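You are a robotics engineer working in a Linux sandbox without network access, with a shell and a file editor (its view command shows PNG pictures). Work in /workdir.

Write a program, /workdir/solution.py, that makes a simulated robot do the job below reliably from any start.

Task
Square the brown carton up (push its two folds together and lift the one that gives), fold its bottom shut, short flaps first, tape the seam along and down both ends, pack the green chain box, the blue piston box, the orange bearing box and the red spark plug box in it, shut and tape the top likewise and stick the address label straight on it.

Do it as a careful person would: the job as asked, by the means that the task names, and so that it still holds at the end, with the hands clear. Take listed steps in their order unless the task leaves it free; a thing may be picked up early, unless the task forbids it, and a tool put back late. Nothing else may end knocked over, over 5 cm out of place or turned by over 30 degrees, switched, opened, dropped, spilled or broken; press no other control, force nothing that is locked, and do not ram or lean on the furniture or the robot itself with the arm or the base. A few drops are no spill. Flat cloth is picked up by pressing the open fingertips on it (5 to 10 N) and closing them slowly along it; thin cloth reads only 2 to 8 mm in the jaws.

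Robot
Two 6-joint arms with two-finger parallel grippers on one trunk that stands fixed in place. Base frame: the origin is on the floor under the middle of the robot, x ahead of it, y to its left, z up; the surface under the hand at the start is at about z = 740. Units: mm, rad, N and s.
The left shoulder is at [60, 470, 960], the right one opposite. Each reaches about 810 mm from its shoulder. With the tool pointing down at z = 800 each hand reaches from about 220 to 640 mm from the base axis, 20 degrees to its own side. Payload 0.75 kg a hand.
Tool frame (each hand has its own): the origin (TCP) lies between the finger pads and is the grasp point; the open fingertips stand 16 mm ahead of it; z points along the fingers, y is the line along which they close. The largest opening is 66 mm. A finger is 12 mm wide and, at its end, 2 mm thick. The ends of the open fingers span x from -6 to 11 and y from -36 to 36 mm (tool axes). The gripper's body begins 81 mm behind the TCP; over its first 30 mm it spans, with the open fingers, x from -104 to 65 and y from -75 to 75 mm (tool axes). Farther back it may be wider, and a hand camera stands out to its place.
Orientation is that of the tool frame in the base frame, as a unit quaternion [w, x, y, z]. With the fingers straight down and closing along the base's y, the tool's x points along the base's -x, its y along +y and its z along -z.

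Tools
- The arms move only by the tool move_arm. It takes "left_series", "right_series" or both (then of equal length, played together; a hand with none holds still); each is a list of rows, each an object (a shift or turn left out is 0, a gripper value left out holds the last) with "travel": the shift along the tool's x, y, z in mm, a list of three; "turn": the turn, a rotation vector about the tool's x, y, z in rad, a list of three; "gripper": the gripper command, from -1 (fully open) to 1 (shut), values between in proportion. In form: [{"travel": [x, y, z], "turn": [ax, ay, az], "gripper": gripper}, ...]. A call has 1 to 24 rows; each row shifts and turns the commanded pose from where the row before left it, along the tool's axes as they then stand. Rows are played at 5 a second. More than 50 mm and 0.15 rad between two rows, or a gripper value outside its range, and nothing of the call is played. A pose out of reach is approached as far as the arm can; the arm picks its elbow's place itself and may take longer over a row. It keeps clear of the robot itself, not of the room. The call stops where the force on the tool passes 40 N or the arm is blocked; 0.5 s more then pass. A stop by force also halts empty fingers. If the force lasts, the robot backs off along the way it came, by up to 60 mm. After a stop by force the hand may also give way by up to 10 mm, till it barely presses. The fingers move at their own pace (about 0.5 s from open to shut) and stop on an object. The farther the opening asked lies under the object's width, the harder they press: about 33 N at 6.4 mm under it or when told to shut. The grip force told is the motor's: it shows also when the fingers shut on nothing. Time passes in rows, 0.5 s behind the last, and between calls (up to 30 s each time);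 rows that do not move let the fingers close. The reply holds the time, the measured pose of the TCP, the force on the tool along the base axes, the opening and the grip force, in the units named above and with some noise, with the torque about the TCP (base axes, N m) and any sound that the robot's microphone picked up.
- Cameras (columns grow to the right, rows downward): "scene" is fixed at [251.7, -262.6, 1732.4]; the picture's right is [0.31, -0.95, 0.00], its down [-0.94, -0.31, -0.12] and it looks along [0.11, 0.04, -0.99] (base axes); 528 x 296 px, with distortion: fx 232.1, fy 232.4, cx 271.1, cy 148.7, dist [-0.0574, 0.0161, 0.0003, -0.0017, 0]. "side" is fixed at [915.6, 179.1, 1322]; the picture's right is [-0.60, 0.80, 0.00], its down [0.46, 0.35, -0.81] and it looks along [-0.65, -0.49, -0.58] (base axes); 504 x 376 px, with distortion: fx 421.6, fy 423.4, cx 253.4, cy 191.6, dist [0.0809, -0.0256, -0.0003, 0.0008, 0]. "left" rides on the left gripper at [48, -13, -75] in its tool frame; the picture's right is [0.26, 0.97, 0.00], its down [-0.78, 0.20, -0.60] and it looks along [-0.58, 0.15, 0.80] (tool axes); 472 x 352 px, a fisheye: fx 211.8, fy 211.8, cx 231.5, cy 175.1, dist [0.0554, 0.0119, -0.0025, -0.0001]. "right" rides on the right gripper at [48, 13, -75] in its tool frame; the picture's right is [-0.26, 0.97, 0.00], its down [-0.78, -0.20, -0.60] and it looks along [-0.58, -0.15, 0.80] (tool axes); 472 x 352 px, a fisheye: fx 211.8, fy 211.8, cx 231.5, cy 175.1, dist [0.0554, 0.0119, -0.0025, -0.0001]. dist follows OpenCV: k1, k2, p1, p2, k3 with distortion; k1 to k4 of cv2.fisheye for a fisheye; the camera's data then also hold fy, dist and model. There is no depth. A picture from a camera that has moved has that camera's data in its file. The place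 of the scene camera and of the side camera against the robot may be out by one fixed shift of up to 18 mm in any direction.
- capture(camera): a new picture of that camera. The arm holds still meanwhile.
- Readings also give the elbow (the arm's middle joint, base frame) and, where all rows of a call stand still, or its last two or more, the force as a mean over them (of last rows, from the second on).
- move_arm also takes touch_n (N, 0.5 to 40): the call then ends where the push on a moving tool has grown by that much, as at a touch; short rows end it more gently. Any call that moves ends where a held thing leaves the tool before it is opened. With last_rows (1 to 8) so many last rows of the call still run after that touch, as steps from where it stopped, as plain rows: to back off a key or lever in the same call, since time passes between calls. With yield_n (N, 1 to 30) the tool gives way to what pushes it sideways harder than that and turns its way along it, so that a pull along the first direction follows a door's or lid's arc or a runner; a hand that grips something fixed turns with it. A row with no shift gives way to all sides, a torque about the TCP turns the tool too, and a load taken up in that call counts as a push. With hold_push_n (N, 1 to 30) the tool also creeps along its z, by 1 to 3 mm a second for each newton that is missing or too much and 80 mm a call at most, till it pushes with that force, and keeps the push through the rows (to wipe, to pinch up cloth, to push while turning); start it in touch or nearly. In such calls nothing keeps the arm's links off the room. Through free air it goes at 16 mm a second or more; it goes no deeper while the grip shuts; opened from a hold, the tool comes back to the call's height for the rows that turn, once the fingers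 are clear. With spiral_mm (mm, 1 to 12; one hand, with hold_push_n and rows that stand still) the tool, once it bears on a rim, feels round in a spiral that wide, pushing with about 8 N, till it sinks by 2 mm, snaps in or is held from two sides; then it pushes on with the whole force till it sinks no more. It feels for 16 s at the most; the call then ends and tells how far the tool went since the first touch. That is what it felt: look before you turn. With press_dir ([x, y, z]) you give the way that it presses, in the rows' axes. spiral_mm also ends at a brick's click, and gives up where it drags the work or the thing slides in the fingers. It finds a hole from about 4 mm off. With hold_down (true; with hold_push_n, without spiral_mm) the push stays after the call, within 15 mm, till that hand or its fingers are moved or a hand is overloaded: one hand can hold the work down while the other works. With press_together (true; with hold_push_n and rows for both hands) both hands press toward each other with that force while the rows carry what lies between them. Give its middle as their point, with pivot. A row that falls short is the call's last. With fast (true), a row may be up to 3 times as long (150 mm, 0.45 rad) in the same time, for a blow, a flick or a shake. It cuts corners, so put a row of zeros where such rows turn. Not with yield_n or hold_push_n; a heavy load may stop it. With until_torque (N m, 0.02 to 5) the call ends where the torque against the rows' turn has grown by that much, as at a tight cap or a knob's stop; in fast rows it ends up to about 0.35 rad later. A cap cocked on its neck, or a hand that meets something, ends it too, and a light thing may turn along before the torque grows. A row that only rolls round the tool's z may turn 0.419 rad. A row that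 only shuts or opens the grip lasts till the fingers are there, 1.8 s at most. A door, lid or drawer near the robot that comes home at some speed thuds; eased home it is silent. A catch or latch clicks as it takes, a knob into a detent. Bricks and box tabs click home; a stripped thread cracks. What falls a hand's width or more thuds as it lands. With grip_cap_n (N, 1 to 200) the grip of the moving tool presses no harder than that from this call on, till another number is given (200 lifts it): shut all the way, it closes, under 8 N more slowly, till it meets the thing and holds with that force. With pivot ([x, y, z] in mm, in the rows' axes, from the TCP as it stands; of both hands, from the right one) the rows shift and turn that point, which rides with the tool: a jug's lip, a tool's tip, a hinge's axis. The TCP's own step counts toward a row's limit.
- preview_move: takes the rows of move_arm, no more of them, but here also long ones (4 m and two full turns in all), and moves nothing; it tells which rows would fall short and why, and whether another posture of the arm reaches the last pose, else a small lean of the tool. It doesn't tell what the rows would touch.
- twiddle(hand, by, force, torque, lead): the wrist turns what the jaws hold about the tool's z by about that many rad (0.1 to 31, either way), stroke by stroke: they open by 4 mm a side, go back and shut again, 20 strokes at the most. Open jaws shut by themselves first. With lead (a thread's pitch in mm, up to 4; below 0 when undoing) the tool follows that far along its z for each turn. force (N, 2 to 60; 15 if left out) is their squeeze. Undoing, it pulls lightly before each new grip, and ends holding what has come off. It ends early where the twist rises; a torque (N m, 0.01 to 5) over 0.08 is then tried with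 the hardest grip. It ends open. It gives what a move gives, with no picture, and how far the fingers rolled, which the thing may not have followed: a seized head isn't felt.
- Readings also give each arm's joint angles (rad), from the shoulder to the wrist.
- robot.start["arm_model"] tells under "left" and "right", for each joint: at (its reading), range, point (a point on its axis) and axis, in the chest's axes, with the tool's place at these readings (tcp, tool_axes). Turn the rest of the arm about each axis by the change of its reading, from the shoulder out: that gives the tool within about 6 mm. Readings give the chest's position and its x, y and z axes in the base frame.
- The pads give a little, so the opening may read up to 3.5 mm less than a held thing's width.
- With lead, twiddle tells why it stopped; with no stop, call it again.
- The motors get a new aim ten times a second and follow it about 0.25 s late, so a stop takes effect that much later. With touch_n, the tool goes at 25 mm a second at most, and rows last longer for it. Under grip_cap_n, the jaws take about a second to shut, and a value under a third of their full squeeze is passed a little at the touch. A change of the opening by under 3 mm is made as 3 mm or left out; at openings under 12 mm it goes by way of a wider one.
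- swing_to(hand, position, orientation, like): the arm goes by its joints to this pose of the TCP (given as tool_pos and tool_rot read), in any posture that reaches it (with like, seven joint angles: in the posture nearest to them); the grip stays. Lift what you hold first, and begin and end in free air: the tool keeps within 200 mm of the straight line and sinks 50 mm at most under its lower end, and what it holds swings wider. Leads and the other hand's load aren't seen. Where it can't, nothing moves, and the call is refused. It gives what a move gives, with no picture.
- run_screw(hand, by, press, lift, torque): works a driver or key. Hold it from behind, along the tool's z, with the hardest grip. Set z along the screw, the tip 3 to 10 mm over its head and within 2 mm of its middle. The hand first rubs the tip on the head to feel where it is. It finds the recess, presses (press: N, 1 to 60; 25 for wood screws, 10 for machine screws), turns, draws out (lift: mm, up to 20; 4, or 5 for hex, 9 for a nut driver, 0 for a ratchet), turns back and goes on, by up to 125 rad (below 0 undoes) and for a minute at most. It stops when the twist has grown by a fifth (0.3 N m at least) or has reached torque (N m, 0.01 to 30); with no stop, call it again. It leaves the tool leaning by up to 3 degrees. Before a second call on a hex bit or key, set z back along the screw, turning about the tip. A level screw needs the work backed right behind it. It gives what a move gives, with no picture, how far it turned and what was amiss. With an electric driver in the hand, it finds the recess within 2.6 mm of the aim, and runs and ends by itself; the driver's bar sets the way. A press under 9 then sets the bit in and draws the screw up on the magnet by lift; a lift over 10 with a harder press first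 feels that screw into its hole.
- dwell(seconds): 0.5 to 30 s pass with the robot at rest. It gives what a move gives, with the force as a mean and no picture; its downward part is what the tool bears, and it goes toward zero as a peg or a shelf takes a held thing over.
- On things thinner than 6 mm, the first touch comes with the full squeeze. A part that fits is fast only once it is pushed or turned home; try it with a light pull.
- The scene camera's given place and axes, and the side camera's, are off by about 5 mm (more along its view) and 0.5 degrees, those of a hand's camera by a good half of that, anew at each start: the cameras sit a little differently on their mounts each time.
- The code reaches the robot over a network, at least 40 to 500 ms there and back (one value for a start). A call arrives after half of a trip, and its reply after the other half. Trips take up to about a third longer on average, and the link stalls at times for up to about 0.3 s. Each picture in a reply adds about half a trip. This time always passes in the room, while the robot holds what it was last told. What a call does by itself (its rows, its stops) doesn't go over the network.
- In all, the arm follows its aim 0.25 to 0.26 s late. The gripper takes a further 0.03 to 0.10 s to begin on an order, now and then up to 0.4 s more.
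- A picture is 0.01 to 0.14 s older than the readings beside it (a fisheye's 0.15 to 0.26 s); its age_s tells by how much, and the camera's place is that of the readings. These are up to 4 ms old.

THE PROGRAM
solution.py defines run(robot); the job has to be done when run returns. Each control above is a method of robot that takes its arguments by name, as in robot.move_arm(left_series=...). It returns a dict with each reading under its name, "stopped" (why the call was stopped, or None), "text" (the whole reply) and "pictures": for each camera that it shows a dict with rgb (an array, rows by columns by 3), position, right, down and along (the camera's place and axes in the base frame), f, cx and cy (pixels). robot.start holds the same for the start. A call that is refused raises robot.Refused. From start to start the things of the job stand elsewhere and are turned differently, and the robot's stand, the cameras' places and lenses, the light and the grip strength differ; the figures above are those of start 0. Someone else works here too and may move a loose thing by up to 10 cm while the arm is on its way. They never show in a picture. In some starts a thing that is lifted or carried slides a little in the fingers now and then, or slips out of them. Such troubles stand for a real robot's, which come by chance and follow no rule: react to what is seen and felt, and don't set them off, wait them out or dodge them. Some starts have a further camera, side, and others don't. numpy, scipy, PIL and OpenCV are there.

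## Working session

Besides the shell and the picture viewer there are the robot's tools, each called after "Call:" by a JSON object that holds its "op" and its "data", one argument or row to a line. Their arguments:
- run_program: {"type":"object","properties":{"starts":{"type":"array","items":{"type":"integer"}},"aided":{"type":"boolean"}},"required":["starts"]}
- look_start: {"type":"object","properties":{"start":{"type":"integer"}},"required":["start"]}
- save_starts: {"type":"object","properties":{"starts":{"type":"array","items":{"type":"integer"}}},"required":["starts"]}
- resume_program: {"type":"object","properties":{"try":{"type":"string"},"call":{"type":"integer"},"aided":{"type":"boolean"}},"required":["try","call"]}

Start 0 reads:
clock: 0.0
left_tool_pos: [286.9, -19.5, 976.3]
left_tool_rot: [-0.005, 0.004, 1.0, 0.011]
left_wrist_force: [0.2, -1.1, 0.1]
left_ft_torque: [-0.02, -0.01, -0.01]
left_grip_width: 66.0
left_finger_force: 0.1
left_joint angles: [1.136, 0.74, 0.0, 0.716, 0.002, 1.712, 1.129]
left_elbow: [163.9, 247.0, 1140.9]
right_tool_pos: [404.4, -391.0, 1070.4]
right_tool_rot: [-0.009, -0.001, 1.0, -0.003]
right_wrist_force: [-0.7, -0.3, 0.0]
right_ft_torque: [-0.01, 0.03, 0.0]
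right_grip_width: 66.0
right_finger_force: 0.0
right_joint angles: [0.227, -0.007, 0.0, 1.546, -0.002, 1.621, 0.223]
right_elbow: [116.1, -457.1, 1260.0]
chest position: [-0.1, 0.1, 960.1]
chest axes: [[1.0, -0.0002, 0.0], [0.0002, 1.0, 0.0], [0.0, 0.0, 1.0]]
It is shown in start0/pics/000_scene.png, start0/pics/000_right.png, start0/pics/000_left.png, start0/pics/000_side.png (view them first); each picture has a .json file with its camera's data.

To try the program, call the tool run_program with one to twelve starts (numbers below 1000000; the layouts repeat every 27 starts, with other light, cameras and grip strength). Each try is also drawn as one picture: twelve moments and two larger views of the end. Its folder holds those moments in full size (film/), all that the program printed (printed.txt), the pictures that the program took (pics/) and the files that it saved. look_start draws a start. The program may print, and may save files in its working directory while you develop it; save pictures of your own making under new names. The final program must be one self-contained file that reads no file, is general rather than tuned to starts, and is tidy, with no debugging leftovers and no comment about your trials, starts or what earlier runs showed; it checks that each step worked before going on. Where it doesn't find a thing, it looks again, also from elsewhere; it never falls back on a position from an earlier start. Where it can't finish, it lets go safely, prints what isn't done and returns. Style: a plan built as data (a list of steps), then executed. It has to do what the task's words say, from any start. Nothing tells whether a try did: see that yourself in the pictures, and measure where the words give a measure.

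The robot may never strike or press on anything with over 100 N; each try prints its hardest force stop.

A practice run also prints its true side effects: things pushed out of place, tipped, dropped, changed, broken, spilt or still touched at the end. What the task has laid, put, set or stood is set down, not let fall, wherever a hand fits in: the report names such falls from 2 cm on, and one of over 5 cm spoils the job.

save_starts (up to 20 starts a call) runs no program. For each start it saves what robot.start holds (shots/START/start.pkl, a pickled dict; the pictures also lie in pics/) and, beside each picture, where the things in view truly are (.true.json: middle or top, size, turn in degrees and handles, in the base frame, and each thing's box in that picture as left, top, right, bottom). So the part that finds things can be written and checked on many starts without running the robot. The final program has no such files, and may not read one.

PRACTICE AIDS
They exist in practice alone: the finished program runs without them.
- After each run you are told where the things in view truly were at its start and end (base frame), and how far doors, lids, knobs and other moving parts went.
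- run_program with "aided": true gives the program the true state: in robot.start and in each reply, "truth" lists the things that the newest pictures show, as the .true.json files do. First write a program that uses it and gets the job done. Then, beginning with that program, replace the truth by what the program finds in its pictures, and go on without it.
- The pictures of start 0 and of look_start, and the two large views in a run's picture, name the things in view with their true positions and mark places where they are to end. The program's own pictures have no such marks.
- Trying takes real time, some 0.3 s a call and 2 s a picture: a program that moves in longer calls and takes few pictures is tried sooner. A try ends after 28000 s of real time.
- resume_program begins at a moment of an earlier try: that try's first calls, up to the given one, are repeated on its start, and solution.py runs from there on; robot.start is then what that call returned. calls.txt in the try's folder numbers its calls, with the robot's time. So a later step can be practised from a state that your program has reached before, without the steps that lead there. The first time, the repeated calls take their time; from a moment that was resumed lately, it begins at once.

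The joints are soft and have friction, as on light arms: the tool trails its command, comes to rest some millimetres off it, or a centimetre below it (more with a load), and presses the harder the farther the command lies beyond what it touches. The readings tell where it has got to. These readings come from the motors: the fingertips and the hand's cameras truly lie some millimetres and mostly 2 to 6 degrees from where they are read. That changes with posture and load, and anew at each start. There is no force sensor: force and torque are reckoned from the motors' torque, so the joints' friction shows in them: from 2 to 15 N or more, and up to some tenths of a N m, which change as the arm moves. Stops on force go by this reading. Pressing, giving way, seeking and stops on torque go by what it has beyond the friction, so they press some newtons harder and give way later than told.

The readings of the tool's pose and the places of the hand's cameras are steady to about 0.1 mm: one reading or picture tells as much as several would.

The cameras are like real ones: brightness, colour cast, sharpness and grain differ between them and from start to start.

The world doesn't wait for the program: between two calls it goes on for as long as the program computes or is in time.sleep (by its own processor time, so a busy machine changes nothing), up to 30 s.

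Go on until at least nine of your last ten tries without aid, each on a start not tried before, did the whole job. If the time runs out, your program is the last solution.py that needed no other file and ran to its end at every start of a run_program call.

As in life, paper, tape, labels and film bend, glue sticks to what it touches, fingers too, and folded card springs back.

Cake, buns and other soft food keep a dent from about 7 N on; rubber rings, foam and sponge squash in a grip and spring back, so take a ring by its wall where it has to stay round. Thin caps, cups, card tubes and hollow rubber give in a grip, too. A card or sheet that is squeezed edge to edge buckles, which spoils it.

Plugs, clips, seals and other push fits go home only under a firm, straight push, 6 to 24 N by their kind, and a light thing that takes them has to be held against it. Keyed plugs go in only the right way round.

```bash
cd /workdir; ls -laR . | head -50; for f in start0/pics/*.json; do echo $f; cat $f; echo; done; nproc; free -g; python3 -V
```

```text
.:
total 16
drwxr-xr-x  4 agent agent 4096 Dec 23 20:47 .
drwxr-xr-x 22 root  root  4096 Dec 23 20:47 ..
drwxr-xr-x  2 agent agent 4096 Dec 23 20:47 pics
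drwxr-xr-x  3 agent agent 4096 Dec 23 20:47 start0

./pics:
total 8
drwxr-xr-x 2 agent agent 4096 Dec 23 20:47 .
drwxr-xr-x 4 agent agent 4096 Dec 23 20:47 ..

./start0:
total 12
drwxr-xr-x 3 agent agent 4096 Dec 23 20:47 .
drwxr-xr-x 4 agent agent 4096 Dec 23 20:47 ..
drwxr-xr-x 2 agent agent 4096 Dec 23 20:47 pics

./start0/pics:
total 1076
drwxr-xr-x 2 agent agent   4096 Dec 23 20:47 .
drwxr-xr-x 3 agent agent   4096 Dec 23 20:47 ..
-rw-r--r-- 1 agent agent    273 Jan  1  1970 000_left.json
-rw-r--r-- 1 agent agent 278955 Jan  1  1970 000_left.png
-rw-r--r-- 1 agent agent    275 Jan  1  1970 000_right.json
-rw-r--r-- 1 agent agent 240279 Jan  1  1970 000_right.png
-rw-r--r-- 1 agent agent    275 Jan  1  1970 000_scene.json
-rw-r--r-- 1 agent agent 222095 Jan  1  1970 000_scene.png
-rw-r--r-- 1 agent agent    273 Jan  1  1970 000_side.json
-rw-r--r-- 1 agent agent 325316 Jan  1  1970 000_side.png
start0/pics/000_left.json
{"position": [238.9, -33.8, 1050.9], "right": [-0.2483, 0.9684, 0.0229], "down": [0.7842, 0.1871, 0.5916], "along": [0.5686, 0.1649, -0.8059], "f": 211.8, "cx": 231.5, "cy": 175.1, "fy": 211.8, "dist": [0.0554, 0.0119, -0.0025, -0.0001], "model": "fisheye", "age_s": 0.198}
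start0/pics/000_right.json
{"position": [357.2, -378.8, 1145.2], "right": [0.2541, 0.9671, -0.0106], "down": [0.7867, -0.2003, 0.584], "along": [0.5627, -0.1567, -0.8117], "f": 211.8, "cx": 231.5, "cy": 175.1, "fy": 211.8, "dist": [0.0554, 0.0119, -0.0025, -0.0001], "model": "fisheye", "age_s": 0.214}
start0/pics/000_scene.json
{"position": [251.7, -262.6, 1732.4], "right": [0.3104, -0.9506, 0.0], "down": [-0.9442, -0.3083, -0.1161], "along": [0.1103, 0.036, -0.9932], "f": 232.1, "cx": 271.1, "cy": 148.7, "fy": 232.4, "dist": [-0.0574, 0.0161, 0.0003, -0.0017, 0], "model": "radial", "age_s": 0.031}
start0/pics/000_side.json
{"position": [915.6, 179.1, 1322.0], "right": [-0.602, 0.7985, 0.0], "down": [0.4627, 0.3488, -0.815], "along": [-0.6508, -0.4906, -0.5795], "f": 421.6, "cx": 253.4, "cy": 191.6, "fy": 423.4, "dist": [0.0809, -0.0256, -0.0003, 0.0008, 0], "model": "radial", "age_s": 0.034}
2
               total        used        free      shared  buff/cache   available
Mem:               3           0           3           0           0           3
Swap:              0           0           0
Python 3.13.15
```

View /workdir/start0/pics/000_scene.png

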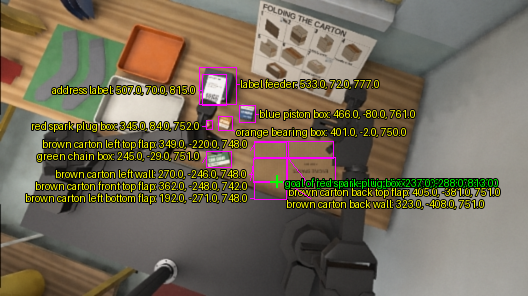

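View /workdir/start0/pics/000_side.png

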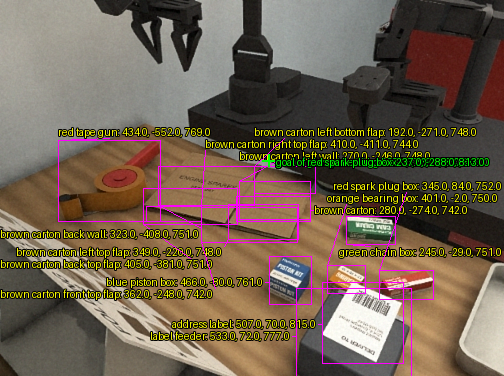

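View /workdir/start0/pics/000_left.png

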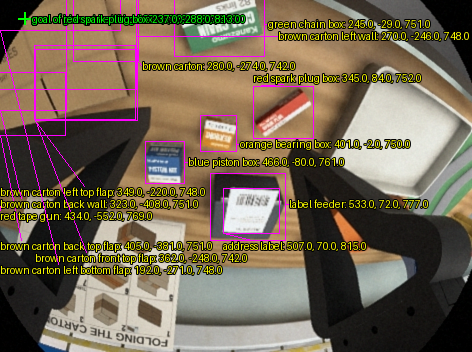

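View /workdir/start0/pics/000_right.png

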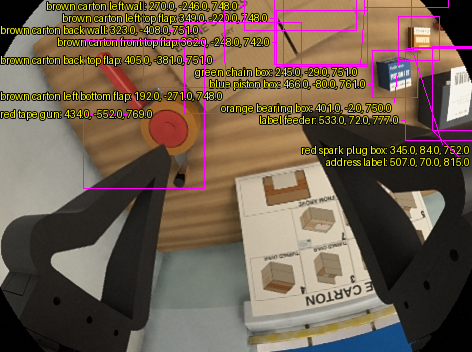

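Call:
{"op": "save_starts", "data": {
  "starts": [0,1,2,3,4,5,6,7,8,9,10,11,12,13,14,15,16,17,18,19]
}}

```text
shots/0: start.pkl, pics/000_scene.true.json, pics/000_right.true.json, pics/000_left.true.json, pics/000_side.true.json
shots/1: start.pkl, pics/000_scene.true.json, pics/000_right.true.json, pics/000_left.true.json, pics/000_side.true.json
shots/2: start.pkl, pics/000_scene.true.json, pics/000_right.true.json, pics/000_left.true.json, pics/000_side.true.json
shots/3: start.pkl, pics/000_scene.true.json, pics/000_right.true.json, pics/000_left.true.json, pics/000_side.true.json
shots/4: start.pkl, pics/000_scene.true.json, pics/000_right.true.json, pics/000_left.true.json, pics/000_side.true.json
shots/5: start.pkl, pics/000_scene.true.json, pics/000_right.true.json, pics/000_left.true.json, pics/000_side.true.json
shots/6: start.pkl, pics/000_scene.true.json, pics/000_right.true.json, pics/000_left.true.json, pics/000_side.true.json
shots/7: start.pkl, pics/000_scene.true.json, pics/000_right.true.json, pics/000_left.true.json, pics/000_side.true.json
shots/8: start.pkl, pics/000_scene.true.json, pics/000_right.true.json, pics/000_left.true.json, pics/000_side.true.json
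shots/9: start.pkl, pics/000_scene.true.json, pics/000_right.true.json, pics/000_left.true.json, pics/000_side.true.json
shots/10: start.pkl, pics/000_scene.true.json, pics/000_right.true.json, pics/000_left.true.json, pics/000_side.true.json
shots/11: start.pkl, pics/000_scene.true.json, pics/000_right.true.json, pics/000_left.true.json, pics/000_side.true.json
shots/12: start.pkl, pics/000_scene.true.json, pics/000_right.true.json, pics/000_left.true.json, pics/000_side.true.json
shots/13: start.pkl, pics/000_scene.true.json, pics/000_right.true.json, pics/000_left.true.json, pics/000_side.true.json
shots/14: start.pkl, pics/000_scene.true.json, pics/000_right.true.json, pics/000_left.true.json, pics/000_side.true.json
shots/15: start.pkl, pics/000_scene.true.json, pics/000_right.true.json, pics/000_left.true.json, pics/000_side.true.json
shots/16: start.pkl, pics/000_scene.true.json, pics/000_right.true.json, pics/000_left.true.json, pics/000_side.true.json
shots/17: start.pkl, pics/000_scene.true.json, pics/000_right.true.json, pics/000_left.true.json, pics/000_side.true.json
shots/18: start.pkl, pics/000_scene.true.json, pics/000_right.true.json, pics/000_left.true.json, pics/000_side.true.json
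shots/19: start.pkl, pics/000_scene.true.json, pics/000_right.true.json, pics/000_left.true.json, pics/000_side.true.json
```

Call:
{"op": "save_starts", "data": {
  "starts": [20,21,22,23,24,25,26]
}}

```text
shots/20: start.pkl, pics/000_scene.true.json, pics/000_right.true.json, pics/000_left.true.json, pics/000_side.true.json
shots/21: start.pkl, pics/000_scene.true.json, pics/000_right.true.json, pics/000_left.true.json, pics/000_side.true.json
shots/22: start.pkl, pics/000_scene.true.json, pics/000_right.true.json, pics/000_left.true.json, pics/000_side.true.json
shots/23: start.pkl, pics/000_scene.true.json, pics/000_right.true.json, pics/000_left.true.json, pics/000_side.true.json
shots/24: start.pkl, pics/000_scene.true.json, pics/000_right.true.json, pics/000_left.true.json, pics/000_side.true.json
shots/25: start.pkl, pics/000_scene.true.json, pics/000_right.true.json, pics/000_left.true.json, pics/000_side.true.json
shots/26: start.pkl, pics/000_scene.true.json, pics/000_right.true.json, pics/000_left.true.json, pics/000_side.true.json
```

```bash
cd /workdir; ls -R shots/0; cat shots/0/pics/*.true.json; python3 -c "
import pickle
s=pickle.load(open('shots/0/start.pkl','rb'))
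for k,v in s.items():
    if k=='pictures':
        for c,p in v.items(): print(c,{a:(b.shape if hasattr(b,'shape') and b.size>20 else b) for a,b in p.items()})
    else: print(k,':',v)
"
```

```text
shots/0:
pics
start.pkl

shots/0/pics:
000_left.json
000_left.png
000_left.true.json
000_right.json
000_right.png
000_right.true.json
000_scene.json
000_scene.png
000_scene.true.json
000_side.json
000_side.png
000_side.true.json
{"time_s": 0.0, "things": [{"name": "brown carton", "centre": [280.0, -274.0, 742.0], "size": [200.0, 101.0, 4.0], "yaw": -72.0, "tilt": 0, "foot_top_z": [740.0, 743.0], "box": [73, -33, 138, 61]}, {"name": "green chain box", "centre": [245.0, -29.0, 751.0], "size": [90.0, 50.0, 22.0], "yaw": -61.0, "tilt": 0, "foot_top_z": [740.0, 762.0], "box": [174, -6, 264, 56]}, {"name": "brown carton inside", "top": [237.0, -288.0, 813.0], "size": [188.0, 128.0], "yaw": -72.0}, {"name": "blue piston box", "centre": [466.0, -80.0, 761.0], "size": [54.0, 54.0, 42.0], "yaw": 96.0, "tilt": 0, "foot_top_z": [740.0, 782.0], "box": [145, 141, 184, 183]}, {"name": "orange bearing box", "centre": [401.0, -2.0, 750.0], "size": [46.0, 46.0, 20.0], "yaw": -92.0, "tilt": 0, "foot_top_z": [740.0, 760.0], "box": [200, 115, 236, 151]}, {"name": "red spark plug box", "centre": [345.0, 84.0, 752.0], "size": [85.0, 24.0, 24.0], "yaw": 143.0, "tilt": 0, "foot_top_z": [740.0, 764.0], "box": [253, 86, 313, 138]}, {"name": "address label", "centre": [507.0, 70.0, 815.0], "size": [76.0, 114.0, 0.0], "yaw": -85.0, "tilt": 0, "foot_top_z": [814.0, 816.0], "box": [223, 188, 279, 233]}, {"name": "brown carton left top flap", "centre": [349.0, -220.0, 748.0], "handles": [[375.0, -212.0, 748.0]], "moves": "turns", "axis": [-0.31, 0.95, -0.03], "pivot": [315.0, -231.0, 748.0], "now": 0.0, "shut_open":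 [90.0, 0.0], "box": [34, 45, 135, 119]}, {"name": "brown carton left wall", "centre": [270.0, -246.0, 748.0], "moves": "turns", "axis": [-0.95, -0.31, 0.0], "pivot": [292.0, -312.0, 749.0], "now": 2.0, "shut_open": [90.0, 0.0], "box": [-1, -30, 136, 89]}, {"name": "brown carton back top flap", "centre": [405.0, -381.0, 751.0], "handles": [[431.0, -373.0, 751.0]], "moves": "turns", "axis": [-0.31, 0.95, 0.0], "pivot": [371.0, -392.0, 751.0], "now": 0.0, "shut_open": [90.0, 0.0], "box": [-23, 72, 65, 135]}, {"name": "brown carton right top flap", "centre": [410.0, -411.0, 744.0], "handles": [[436.0, -403.0, 744.0]], "moves": "turns", "axis": [0.31, -0.95, 0.03], "pivot": [376.0, -422.0, 744.0], "now": -0.0, "shut_open": [90.0, 0.0]}, {"name": "brown carton back wall", "centre": [323.0, -408.0, 751.0], "moves": "turns", "axis": [-0.95, -0.31, 0.0], "pivot": [353.0, -503.0, 749.0], "now": 178.0, "shut_open": [90.0, 0.0], "box": [-24, -6, 66, 110]}, {"name": "label feeder", "centre": [533.0, 72.0, 777.0], "size": [120.0, 118.0, 75.0], "yaw": -85.0, "tilt": 0, "foot_top_z": [740.0, 815.0], "box": [210, 173, 285, 240]}, {"name": "brown carton front top flap", "centre": [362.0, -248.0, 742.0], "handles": [[388.0, -240.0, 742.0]], "moves": "turns", "axis": [0.31, -0.95, 0.0], "pivot": [328.0, -259.0, 742.0], "now": 0.0, "shut_open": [90.0, 0.0], "box": [35, 49, 137, 120]}, {"name": "red tape gun", "centre": [434.0, -552.0, 769.0], "size": [307.0, 125.0, 58.0], "yaw": 16.0, "tilt": 0, "foot_top_z": [740.0, 798.0], "handles": [[349.0, -595.0, 769.0]], "box": [-27, 108, -9, 130]}, {"name": "brown carton left bottom flap", "centre": [192.0, -271.0, 748.0], "handles": [[173.0, -301.0, 749.0]], "moves": "turns", "axis": [0.31, -0.95, 0.03], "pivot": [226.0, -260.0, 748.0], "now": 0.0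, "shut_open": [90.0, 0.0], "box": [-4, -71, 120, 30]}]}{"time_s": 0.0, "things": [{"name": "brown carton", "centre": [280.0, -274.0, 742.0], "size": [200.0, 101.0, 4.0], "yaw": -72.0, "tilt": 0, "foot_top_z": [740.0, 743.0]}, {"name": "green chain box", "centre": [245.0, -29.0, 751.0], "size": [90.0, 50.0, 22.0], "yaw": -61.0, "tilt": 0, "foot_top_z": [740.0, 762.0], "box": [364, -65, 448, 7]}, {"name": "brown carton inside", "top": [237.0, -288.0, 813.0], "size": [188.0, 128.0], "yaw": -72.0}, {"name": "blue piston box", "centre": [466.0, -80.0, 761.0], "size": [54.0, 54.0, 42.0], "yaw": 96.0, "tilt": 0, "foot_top_z": [740.0, 782.0], "box": [372, 50, 417, 97]}, {"name": "orange bearing box", "centre": [401.0, -2.0, 750.0], "size": [46.0, 46.0, 20.0], "yaw": -92.0, "tilt": 0, "foot_top_z": [740.0, 760.0], "box": [398, 16, 439, 60]}, {"name": "red spark plug box", "centre": [345.0, 84.0, 752.0], "size": [85.0, 24.0, 24.0], "yaw": 143.0, "tilt": 0, "foot_top_z": [740.0, 764.0], "box": [411, -27, 473, 47]}, {"name": "address label", "centre": [507.0, 70.0, 815.0], "size": [76.0, 114.0, 0.0], "yaw": -85.0, "tilt": 0, "foot_top_z": [814.0, 816.0], "box": [432, 46, 485, 130]}, {"name": "brown carton left top flap", "centre": [349.0, -220.0, 748.0], "handles": [[375.0, -212.0, 748.0]], "moves": "turns", "axis": [-0.31, 0.95, -0.03], "pivot": [315.0, -231.0, 748.0], "now": 0.0, "shut_open": [90.0, 0.0], "box": [274, -25, 367, 64]}, {"name": "brown carton left wall", "centre": [270.0, -246.0, 748.0], "moves": "turns", "axis": [-0.95, -0.31, 0.0], "pivot": [292.0, -312.0, 749.0], "now": 2.0, "shut_open": [90.0, 0.0], "box": [244, -70, 356, 30]}, {"name": "brown carton back top flap", "centre": [405.0, -381.0, 751.0], "handles": [[431.0, -373.0, 751.0]], "moves": "turns", "axis":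 [-0.31, 0.95, 0.0], "pivot": [371.0, -392.0, 751.0], "now": 0.0, "shut_open": [90.0, 0.0], "box": [184, 22, 301, 113]}, {"name": "brown carton right top flap", "centre": [410.0, -411.0, 744.0], "handles": [[436.0, -403.0, 744.0]], "moves": "turns", "axis": [0.31, -0.95, 0.03], "pivot": [376.0, -422.0, 744.0], "now": -0.0, "shut_open": [90.0, 0.0]}, {"name": "brown carton back wall", "centre": [323.0, -408.0, 751.0], "moves": "turns", "axis": [-0.95, -0.31, 0.0], "pivot": [353.0, -503.0, 749.0], "now": 178.0, "shut_open": [90.0, 0.0], "box": [143, -29, 283, 87]}, {"name": "label feeder", "centre": [533.0, 72.0, 777.0], "size": [120.0, 118.0, 75.0], "yaw": -85.0, "tilt": 0, "foot_top_z": [740.0, 815.0], "box": [405, 48, 486, 140]}, {"name": "brown carton front top flap", "centre": [362.0, -248.0, 742.0], "handles": [[388.0, -240.0, 742.0]], "moves": "turns", "axis": [0.31, -0.95, 0.0], "pivot": [328.0, -259.0, 742.0], "now": 0.0, "shut_open": [90.0, 0.0], "box": [276, 10, 367, 66]}, {"name": "red tape gun", "centre": [434.0, -552.0, 769.0], "size": [307.0, 125.0, 58.0], "yaw": 16.0, "tilt": 0, "foot_top_z": [740.0, 798.0], "handles": [[349.0, -595.0, 769.0]], "box": [83, 40, 204, 188]}, {"name": "brown carton left bottom flap", "centre": [192.0, -271.0, 748.0], "handles": [[173.0, -301.0, 749.0]], "moves": "turns", "axis": [0.31, -0.95, 0.03], "pivot": [226.0, -260.0, 748.0], "now": 0.0, "shut_open": [90.0, 0.0], "box": [223, -86, 329, -19]}]}{"time_s": 0.0, "things": [{"name": "brown carton", "centre": [280.0, -274.0, 742.0], "size": [200.0, 101.0, 4.0], "yaw": -72.0, "tilt": 0, "foot_top_z": [740.0, 743.0]}, {"name": "green chain box", "centre": [245.0, -29.0, 751.0], "size": [90.0, 50.0, 22.0], "yaw": -61.0, "tilt": 0, "foot_top_z": [740.0, 762.0], "box": [206, 151, 231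, 167]}, {"name": "brown carton inside", "top": [237.0, -288.0, 813.0], "size": [188.0, 128.0], "yaw": -72.0}, {"name": "blue piston box", "centre": [466.0, -80.0, 761.0], "size": [54.0, 54.0, 42.0], "yaw": 96.0, "tilt": 0, "foot_top_z": [740.0, 782.0], "box": [239, 105, 255, 122]}, {"name": "orange bearing box", "centre": [401.0, -2.0, 750.0], "size": [46.0, 46.0, 20.0], "yaw": -92.0, "tilt": 0, "foot_top_z": [740.0, 760.0], "box": [218, 116, 232, 130]}, {"name": "red spark plug box", "centre": [345.0, 84.0, 752.0], "size": [85.0, 24.0, 24.0], "yaw": 143.0, "tilt": 0, "foot_top_z": [740.0, 764.0], "box": [206, 120, 212, 129]}, {"name": "address label", "centre": [507.0, 70.0, 815.0], "size": [76.0, 114.0, 0.0], "yaw": -85.0, "tilt": 0, "foot_top_z": [814.0, 816.0], "box": [202, 74, 226, 105]}, {"name": "brown carton left top flap", "centre": [349.0, -220.0, 748.0], "handles": [[375.0, -212.0, 748.0]], "moves": "turns", "axis": [-0.31, 0.95, -0.03], "pivot": [315.0, -231.0, 748.0], "now": 0.0, "shut_open": [90.0, 0.0], "box": [254, 142, 286, 158]}, {"name": "brown carton left wall", "centre": [270.0, -246.0, 748.0], "moves": "turns", "axis": [-0.95, -0.31, 0.0], "pivot": [292.0, -312.0, 749.0], "now": 2.0, "shut_open": [90.0, 0.0], "box": [253, 158, 287, 182]}, {"name": "brown carton back top flap", "centre": [405.0, -381.0, 751.0], "handles": [[431.0, -373.0, 751.0]], "moves": "turns", "axis": [-0.31, 0.95, 0.0], "pivot": [371.0, -392.0, 751.0], "now": 0.0, "shut_open": [90.0, 0.0], "box": [288, 141, 333, 158]}, {"name": "brown carton right top flap", "centre": [410.0, -411.0, 744.0], "handles": [[436.0, -403.0, 744.0]], "moves": "turns", "axis": [0.31, -0.95, 0.03], "pivot": [376.0, -422.0, 744.0], "now": -0.0, "shut_open": [90.0, 0.0]}, {"name": "brown carton back wall",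 "centre": [323.0, -408.0, 751.0], "moves": "turns", "axis": [-0.95, -0.31, 0.0], "pivot": [353.0, -503.0, 749.0], "now": 178.0, "shut_open": [90.0, 0.0], "box": [286, 157, 335, 182]}, {"name": "label feeder", "centre": [533.0, 72.0, 777.0], "size": [120.0, 118.0, 75.0], "yaw": -85.0, "tilt": 0, "foot_top_z": [740.0, 815.0], "box": [199, 67, 236, 104]}, {"name": "brown carton front top flap", "centre": [362.0, -248.0, 742.0], "handles": [[388.0, -240.0, 742.0]], "moves": "turns", "axis": [0.31, -0.95, 0.0], "pivot": [328.0, -259.0, 742.0], "now": 0.0, "shut_open": [90.0, 0.0], "box": [254, 141, 288, 157]}, {"name": "red tape gun", "centre": [434.0, -552.0, 769.0], "size": [307.0, 125.0, 58.0], "yaw": 16.0, "tilt": 0, "foot_top_z": [740.0, 798.0], "handles": [[349.0, -595.0, 769.0]]}, {"name": "brown carton left bottom flap", "centre": [192.0, -271.0, 748.0], "handles": [[173.0, -301.0, 749.0]], "moves": "turns", "axis": [0.31, -0.95, 0.03], "pivot": [226.0, -260.0, 748.0], "now": 0.0, "shut_open": [90.0, 0.0], "box": [254, 181, 286, 199]}]}{"time_s": 0.0, "things": [{"name": "brown carton", "centre": [280.0, -274.0, 742.0], "size": [200.0, 101.0, 4.0], "yaw": -72.0, "tilt": 0, "foot_top_z": [740.0, 743.0], "box": [236, 196, 310, 221]}, {"name": "green chain box", "centre": [245.0, -29.0, 751.0], "size": [90.0, 50.0, 22.0], "yaw": -61.0, "tilt": 0, "foot_top_z": [740.0, 762.0], "box": [346, 216, 395, 244]}, {"name": "brown carton inside", "top": [237.0, -288.0, 813.0], "size": [188.0, 128.0], "yaw": -72.0}, {"name": "blue piston box", "centre": [466.0, -80.0, 761.0], "size": [54.0, 54.0, 42.0], "yaw": 96.0, "tilt": 0, "foot_top_z": [740.0, 782.0], "box": [269, 256, 311, 304]}, {"name": "orange bearing box", "centre": [401.0, -2.0, 750.0], "size": [46.0, 46.0, 20.0], "yaw":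 -92.0, "tilt": 0, "foot_top_z": [740.0, 760.0], "box": [327, 265, 365, 293]}, {"name": "red spark plug box", "centre": [345.0, 84.0, 752.0], "size": [85.0, 24.0, 24.0], "yaw": 143.0, "tilt": 0, "foot_top_z": [740.0, 764.0], "box": [379, 270, 433, 299]}, {"name": "address label", "centre": [507.0, 70.0, 815.0], "size": [76.0, 114.0, 0.0], "yaw": -85.0, "tilt": 0, "foot_top_z": [814.0, 816.0], "box": [322, 282, 403, 363]}, {"name": "brown carton left top flap", "centre": [349.0, -220.0, 748.0], "handles": [[375.0, -212.0, 748.0]], "moves": "turns", "axis": [-0.31, 0.95, -0.03], "pivot": [315.0, -231.0, 748.0], "now": 0.0, "shut_open": [90.0, 0.0], "box": [228, 204, 298, 239]}, {"name": "brown carton left wall", "centre": [270.0, -246.0, 748.0], "moves": "turns", "axis": [-0.95, -0.31, 0.0], "pivot": [292.0, -312.0, 749.0], "now": 2.0, "shut_open": [90.0, 0.0], "box": [239, 181, 310, 219]}, {"name": "brown carton back top flap", "centre": [405.0, -381.0, 751.0], "handles": [[431.0, -373.0, 751.0]], "moves": "turns", "axis": [-0.31, 0.95, 0.0], "pivot": [371.0, -392.0, 751.0], "now": 0.0, "shut_open": [90.0, 0.0], "box": [143, 188, 237, 224]}, {"name": "brown carton right top flap", "centre": [410.0, -411.0, 744.0], "handles": [[436.0, -403.0, 744.0]], "moves": "turns", "axis": [0.31, -0.95, 0.03], "pivot": [376.0, -422.0, 744.0], "now": -0.0, "shut_open": [90.0, 0.0], "box": [146, 206, 201, 221]}, {"name": "brown carton back wall", "centre": [323.0, -408.0, 751.0], "moves": "turns", "axis": [-0.95, -0.31, 0.0], "pivot": [353.0, -503.0, 749.0], "now": 178.0, "shut_open": [90.0, 0.0], "box": [158, 166, 254, 205]}, {"name": "label feeder", "centre": [533.0, 72.0, 777.0], "size": [120.0, 118.0, 75.0], "yaw": -85.0, "tilt": 0, "foot_top_z": [740.0, 815.0], "box": [296, 288, 411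, 385]}, {"name": "brown carton front top flap", "centre": [362.0, -248.0, 742.0], "handles": [[388.0, -240.0, 742.0]], "moves": "turns", "axis": [0.31, -0.95, 0.0], "pivot": [328.0, -259.0, 742.0], "now": 0.0, "shut_open": [90.0, 0.0], "box": [201, 207, 297, 242]}, {"name": "red tape gun", "centre": [434.0, -552.0, 769.0], "size": [307.0, 125.0, 58.0], "yaw": 16.0, "tilt": 0, "foot_top_z": [740.0, 798.0], "handles": [[349.0, -595.0, 769.0]], "box": [58, 140, 160, 221]}, {"name": "brown carton left bottom flap", "centre": [192.0, -271.0, 748.0], "handles": [[173.0, -301.0, 749.0]], "moves": "turns", "axis": [0.31, -0.95, 0.03], "pivot": [226.0, -260.0, 748.0], "now": 0.0, "shut_open": [90.0, 0.0], "box": [254, 166, 315, 193]}]}stopped : None
text : clock: 0.0
left_tool_pos: [286.9, -19.5, 976.3]
left_tool_rot: [-0.005, 0.004, 1.0, 0.011]
left_wrist_force: [0.2, -1.1, 0.1]
left_ft_torque: [-0.02, -0.01, -0.01]
left_grip_width: 66.0
left_finger_force: 0.1
left_joint angles: [1.136, 0.74, 0.0, 0.716, 0.002, 1.712, 1.129]
left_elbow: [163.9, 247.0, 1140.9]
right_tool_pos: [404.4, -391.0, 1070.4]
right_tool_rot: [-0.009, -0.001, 1.0, -0.003]
right_wrist_force: [-0.7, -0.3, 0.0]
right_ft_torque: [-0.01, 0.03, 0.0]
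right_grip_width: 66.0
right_finger_force: 0.0
right_joint angles: [0.227, -0.007, 0.0, 1.546, -0.002, 1.621, 0.223]
right_elbow: [116.1, -457.1, 1260.0]
chest position: [-0.1, 0.1, 960.1]
chest axes: [[1.0, -0.0002, 0.0], [0.0002, 1.0, 0.0], [0.0, 0.0, 1.0]]
clock : 0.0
left_tool_pos : [286.9, -19.5, 976.3]
left_tool_rot : [-0.005, 0.004, 1.0, 0.011]
left_wrist_force : [0.2, -1.1, 0.1]
left_ft_torque : [-0.02, -0.01, -0.01]
left_grip_width : 66.0
left_finger_force : 0.1
left_joint angles : [1.136, 0.74, 0.0, 0.716, 0.002, 1.712, 1.129]
left_elbow : [163.9, 247.0, 1140.9]
right_tool_pos : [404.4, -391.0, 1070.4]
right_tool_rot : [-0.009, -0.001, 1.0, -0.003]
right_wrist_force : [-0.7, -0.3, 0.0]
right_ft_torque : [-0.01, 0.03, 0.0]
right_grip_width : 66.0
right_finger_force : 0.0
right_joint angles : [0.227, -0.007, 0.0, 1.546, -0.002, 1.621, 0.223]
right_elbow : [116.1, -457.1, 1260.0]
chest position : [-0.1, 0.1, 960.1]
chest axes : [[1.0, -0.0002, 0.0], [0.0002, 1.0, 0.0], [0.0, 0.0, 1.0]]
scene {'position': array([ 251.7, -262.6, 1732.4]), 'right': array([ 0.3104, -0.9506,  0.    ]), 'down': array([-0.9442, -0.3083, -0.1161]), 'along': array([ 0.1103,  0.036 , -0.9932]), 'f': 232.1, 'cx': 271.1, 'cy': 148.7, 'fy': 232.4, 'dist': array([-0.0574,  0.0161,  0.0003, -0.0017,  0.    ]), 'model': 'radial', 'age_s': 0.031, 'rgb': (296, 528, 3)}
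right {'position': array([ 357.2, -378.8, 1145.2]), 'right': array([ 0.2541,  0.9671, -0.0106]), 'down': array([ 0.7867, -0.2003,  0.584 ]), 'along': array([ 0.5627, -0.1567, -0.8117]), 'f': 211.8, 'cx': 231.5, 'cy': 175.1, 'fy': 211.8, 'dist': array([ 0.0554,  0.0119, -0.0025, -0.0001]), 'model': 'fisheye', 'age_s': 0.214, 'rgb': (352, 472, 3)}
left {'position': array([ 238.9,  -33.8, 1050.9]), 'right': array([-0.2483,  0.9684,  0.0229]), 'down': array([0.7842, 0.1871, 0.5916]), 'along': array([ 0.5686,  0.1649, -0.8059]), 'f': 211.8, 'cx': 231.5, 'cy': 175.1, 'fy': 211.8, 'dist': array([ 0.0554,  0.0119, -0.0025, -0.0001]), 'model': 'fisheye', 'age_s': 0.198, 'rgb': (352, 472, 3)}
side {'position': array([ 915.6,  179.1, 1322. ]), 'right': array([-0.602 ,  0.7985,  0.    ]), 'down': array([ 0.4627,  0.3488, -0.815 ]), 'along': array([-0.6508, -0.4906, -0.5795]), 'f': 421.6, 'cx': 253.4, 'cy': 191.6, 'fy': 423.4, 'dist': array([ 0.0809, -0.0256, -0.0003,  0.0008,  0.    ]), 'model': 'radial', 'age_s': 0.034, 'rgb': (376, 504, 3)}
arm_model : {'left': {'at': [1.13621, 0.74002, 0.0, 0.71489, 0.00157, 1.7113, 1.1287], 'range': [[-3.05433, 3.05433], [-1.81514, 1.22173], [0.0, 0.0], [0.03491, 3.10669], [-3.05433, 3.05433], [-1.8326, 2.19911], [-3.05433, 3.05433]], 'point': [[60.0, 470.0, -48.1], [60.0, 470.0, 0.0], [60.0, 470.0, 0.0], [163.7, 246.6, 181.4], [247.3, 66.4, 204.5], [289.1, -23.7, 216.1], [287.9, -21.4, 111.4]], 'axis': [[0.0, 0.0, -1.0], [0.9071, 0.421, 0.0], [0.0, 0.0, 0.0], [0.9071, 0.421, 0.0], [-0.4182, 0.901, -0.1156], [0.9071, 0.4208, -0.0016], [0.0119, -0.0216, 0.9997]], 'slides': [False, False, False, False, False, False, False], 'tcp': [286.8, -19.4, 16.4], 'tool_axes': [[-0.9999, 0.0068, 0.0112], [0.0071, 0.9997, 0.0216], [-0.0111, 0.0216, -0.9997]]},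 'right': {'at': [0.22637, -0.00733, 0.0, 1.54619, -0.00157, 1.62176, 0.2227], 'range': [[-3.05433, 3.05433], [-1.81514, 1.22173], [0.0, 0.0], [0.03491, 3.10669], [-3.05433, 3.05433], [-1.8326, 2.19911], [-3.05433, 3.05433]], 'point': [[60.0, -470.0, -48.0], [60.0, -470.0, 0.0], [60.0, -470.0, 0.0], [115.9, -457.1, 300.4], [310.7, -412.3, 306.8], [408.1, -389.8, 310.0], [406.2, -390.5, 205.3]], 'axis': [[0.0, 0.0, 1.0], [-0.2244, 0.9745, 0.0], [0.0, 0.0, 0.0], [-0.2244, 0.9745, 0.0], [0.974, 0.2243, 0.0319], [-0.2243, 0.9745, -0.0016], [-0.0183, -0.0059, -0.9998]], 'slides': [False, False, False, False, False, False, False], 'tcp': [404.5, -391.0, 110.3], 'tool_axes': [[-0.9998, -0.0027, 0.0175], [-0.0028, 1.0, -0.0058], [-0.0175, -0.0059, -0.9998]]}}
```

```bash
cd /workdir; mkdir -p dev v; cat > dev/util.py <<'EOF'
import pickle, json, numpy as np, cv2
from PIL import Image
def load(n): return pickle.load(open(f'/workdir/shots/{n}/start.pkl','rb'))
def truth(n):
    import glob
    d={}
    for f in glob.glob(f'/workdir/shots/{n}/pics/*.true.json'):
        for t in json.load(open(f))['things']: d.setdefault(t['name'],t)
    return d
def save(name,img,s=1):
    if s!=1: img=cv2.resize(img,None,fx=s,fy=s,interpolation=cv2.INTER_CUBIC)
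    Image.fromarray(img).save('/workdir/v/'+name+'.png')
def grid(imgs,cols):
    h=max(i.shape[0] for i in imgs); w=max(i.shape[1] for i in imgs)
    rows=(len(imgs)+cols-1)//cols
    G=np.zeros((rows*h,cols*w,3),np.uint8)
    for k,i in enumerate(imgs):
        G[k//cols*h:k//cols*h+i.shape[0],k%cols*w:k%cols*w+i.shape[1]]=i
    return G
EOF
cd dev; python3 -c "
from util import *
for n in range(27):
    s=load(n); t=truth(n)
    print(n,list(s['pictures']), s['pictures']['scene']['position'], s['left_tool_pos'], s['right_tool_pos'], s['chest position'])
    for k in ['brown carton','brown carton inside','red tape gun','green chain box','blue piston box','orange bearing box','red spark plug box','address label','label feeder']:
        if k in t:
            x=t[k]; print('   ',k,x.get('centre',x.get('top')),x['size'],x['yaw'],x.get('handles',''))
    print('   others',[k for k in t if not k.startswith('brown') and k not in ['red tape gun','green chain box','blue piston box','orange bearing box','red spark plug box','address label','label feeder']])
" > ../v/truth.txt; head -70 ../v/truth.txt; python3 -c "
from util import *
save('scenes',grid([load(n)['pictures']['scene']['rgb'] for n in range(12)],3))
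s=load(0)
save('s0',grid([cv2.resize(s['pictures'][c]['rgb'],None,fx=2,fy=2,interpolation=cv2.INTER_CUBIC) for c in ['scene','side','left','right']],2))
"
```

```text
0 ['scene', 'right', 'left', 'side'] [ 251.7 -262.6 1732.4] [286.9, -19.5, 976.3] [404.4, -391.0, 1070.4] [-0.1, 0.1, 960.1]
    brown carton [280.0, -274.0, 742.0] [200.0, 101.0, 4.0] -72.0 
    brown carton inside [237.0, -288.0, 813.0] [188.0, 128.0] -72.0 
    red tape gun [434.0, -552.0, 769.0] [307.0, 125.0, 58.0] 16.0 [[349.0, -595.0, 769.0]]
    green chain box [245.0, -29.0, 751.0] [90.0, 50.0, 22.0] -61.0 
    blue piston box [466.0, -80.0, 761.0] [54.0, 54.0, 42.0] 96.0 
    orange bearing box [401.0, -2.0, 750.0] [46.0, 46.0, 20.0] -92.0 
    red spark plug box [345.0, 84.0, 752.0] [85.0, 24.0, 24.0] 143.0 
    address label [507.0, 70.0, 815.0] [76.0, 114.0, 0.0] -85.0 
    label feeder [533.0, 72.0, 777.0] [120.0, 118.0, 75.0] -85.0 
   others []
1 ['scene', 'right', 'left', 'side'] [-101.3  -86.1 2036.3] [283.7, 55.7, 1067.6] [411.9, -278.7, 987.5] [-0.1, 0.1, 960.0]
    brown carton [442.0, -186.0, 742.0] [200.0, 101.0, 4.0] -87.0 
    brown carton inside [397.0, -188.0, 813.0] [188.0, 128.0] -87.0 
    red tape gun [399.0, -571.0, 769.0] [307.0, 125.0, 58.0] 5.0 [[308.0, -596.0, 769.0]]
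    green chain box [339.0, -14.0, 751.0] [90.0, 50.0, 22.0] -162.0 
    blue piston box [274.0, 125.0, 761.0] [54.0, 54.0, 42.0] 50.0 
    orange bearing box [533.0, -33.0, 750.0] [46.0, 46.0, 20.0] 68.0 
    red spark plug box [384.0, 149.0, 752.0] [85.0, 24.0, 24.0] 16.0 
    address label [504.0, 108.0, 815.0] [76.0, 114.0, 0.0] -80.0 
   others []
2 ['scene', 'right', 'left', 'side'] [ 109.9  206.8 1708.3] [353.3, 223.9, 1058.9] [339.3, -94.1, 1000.8] [0.1, -0.3, 960.0]
    brown carton [409.0, -61.0, 742.0] [200.0, 101.0, 4.0] -75.0 
    brown carton inside [366.0, -72.0, 813.0] [188.0, 128.0] -75.0 
    green chain box [248.0, 106.0, 751.0] [90.0, 50.0, 22.0] -104.0 
    blue piston box [352.0, 106.0, 761.0] [54.0, 54.0, 42.0] 114.0 
    orange bearing box [366.0, 209.0, 750.0] [46.0, 46.0, 20.0] 121.0 
    red spark plug box [285.0, 255.0, 752.0] [85.0, 24.0, 24.0] -58.0 
    address label [481.0, 237.0, 815.0] [76.0, 114.0, 0.0] -98.0 
   others []
3 ['scene', 'right', 'left', 'side'] [ 342.7 -156.  1732.9] [316.7, 158.7, 1058.3] [325.5, -135.8, 1023.9] [0.0, 0.2, 960.0]
    brown carton [539.0, -138.0, 742.0] [200.0, 101.0, 4.0] -88.0 
    brown carton inside [494.0, -140.0, 813.0] [188.0, 128.0] -88.0 
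    green chain box [390.0, 91.0, 751.0] [90.0, 50.0, 22.0] 84.0 
    blue piston box [445.0, 259.0, 761.0] [54.0, 54.0, 42.0] 11.0 
    orange bearing box [556.0, 40.0, 750.0] [46.0, 46.0, 20.0] -14.0 
    red spark plug box [515.0, 151.0, 752.0] [85.0, 24.0, 24.0] 22.0 
    address label [633.0, 219.0, 815.0] [76.0, 114.0, 0.0] -64.0 
   others []
4 ['scene', 'right', 'left', 'side'] [  79.5 -176.6 2101.2] [370.8, 192.1, 970.5] [377.9, -177.1, 1000.6] [-0.1, 0.0, 959.9]
    brown carton [347.0, -107.0, 742.0] [200.0, 101.0, 4.0] 1.0 
    brown carton inside [349.0, -152.0, 813.0] [188.0, 128.0] 1.0 
    green chain box [344.0, 140.0, 751.0] [90.0, 50.0, 22.0] 165.0 
    blue piston box [469.0, 92.0, 761.0] [54.0, 54.0, 42.0] 14.0 
    orange bearing box [475.0, 178.0, 750.0] [46.0, 46.0, 20.0] -49.0 
    red spark plug box [280.0, 237.0, 752.0] [85.0, 24.0, 24.0] 172.0 
    address label [594.0, 176.0, 815.0] [76.0, 114.0, 0.0] -82.0 
   others []
5 ['scene', 'right', 'left', 'side'] [ 225.1  -66.6 1774.2] [337.8, 103.9, 987.8] [351.1, -227.3, 1068.2] [-0.3, 0.1, 960.2]
    brown carton [363.0, -151.0, 742.0] [200.0, 101.0, 4.0] -62.0 
    brown carton inside [324.0, -172.0, 813.0] [188.0, 128.0] -62.0 
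    green chain box [531.0, -23.0, 751.0] [90.0, 50.0, 22.0] -50.0 
    blue piston box [347.0, 45.0, 761.0] [54.0, 54.0, 42.0] -44.0 
    orange bearing box [417.0, 179.0, 750.0] [46.0, 46.0, 20.0] -52.0 
    red spark plug box [260.0, 146.0, 752.0] [85.0, 24.0, 24.0] -18.0 
    address label [515.0, 170.0, 815.0] [76.0, 114.0, 0.0] -102.0 
    label feeder [541.0, 165.0, 777.0] [120.0, 118.0, 75.0] -102.0 
   others []
6 ['scene', 'right', 'left', 'side'] [  63.7  192.7 1885.3] [366.6, 665.1, 1057.5] [405.4, -232.1, 995.8] [-0.0, -0.1, 959.9]
    brown carton inside [419.0, -219.0, 813.0] [188.0, 128.0] -101.0 
    green chain box [287.0, 0.0, 751.0] [90.0, 50.0, 22.0] 91.0 
    blue piston box [419.0, 93.0, 761.0] [54.0, 54.0, 42.0] 97.0 
    orange bearing box [573.0, -6.0, 750.0] [46.0, 46.0, 20.0] -157.0 
    red spark plug box [480.0, 19.0, 752.0] [85.0, 24.0, 24.0] -170.0 
    address label [551.0, 175.0, 815.0] [76.0, 114.0, 0.0] -90.0 
   others ['leaflet', 'white linen tray']
7 ['scene', 'right', 'left', 'side'] [  33.5  111.  1736.1] [339.0, 245.8, 1076.9] [347.1, -59.3, 1007.1] [0.2, -0.0, 959.9]
    brown carton [353.0, -1.0, 742.0] [200.0, 101.0, 4.0] -95.0 
    brown carton inside [309.0, 3.0, 813.0] [188.0, 128.0] -95.0 
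    green chain box [433.0, 190.0, 751.0] [90.0, 50.0, 22.0] 147.0 
```

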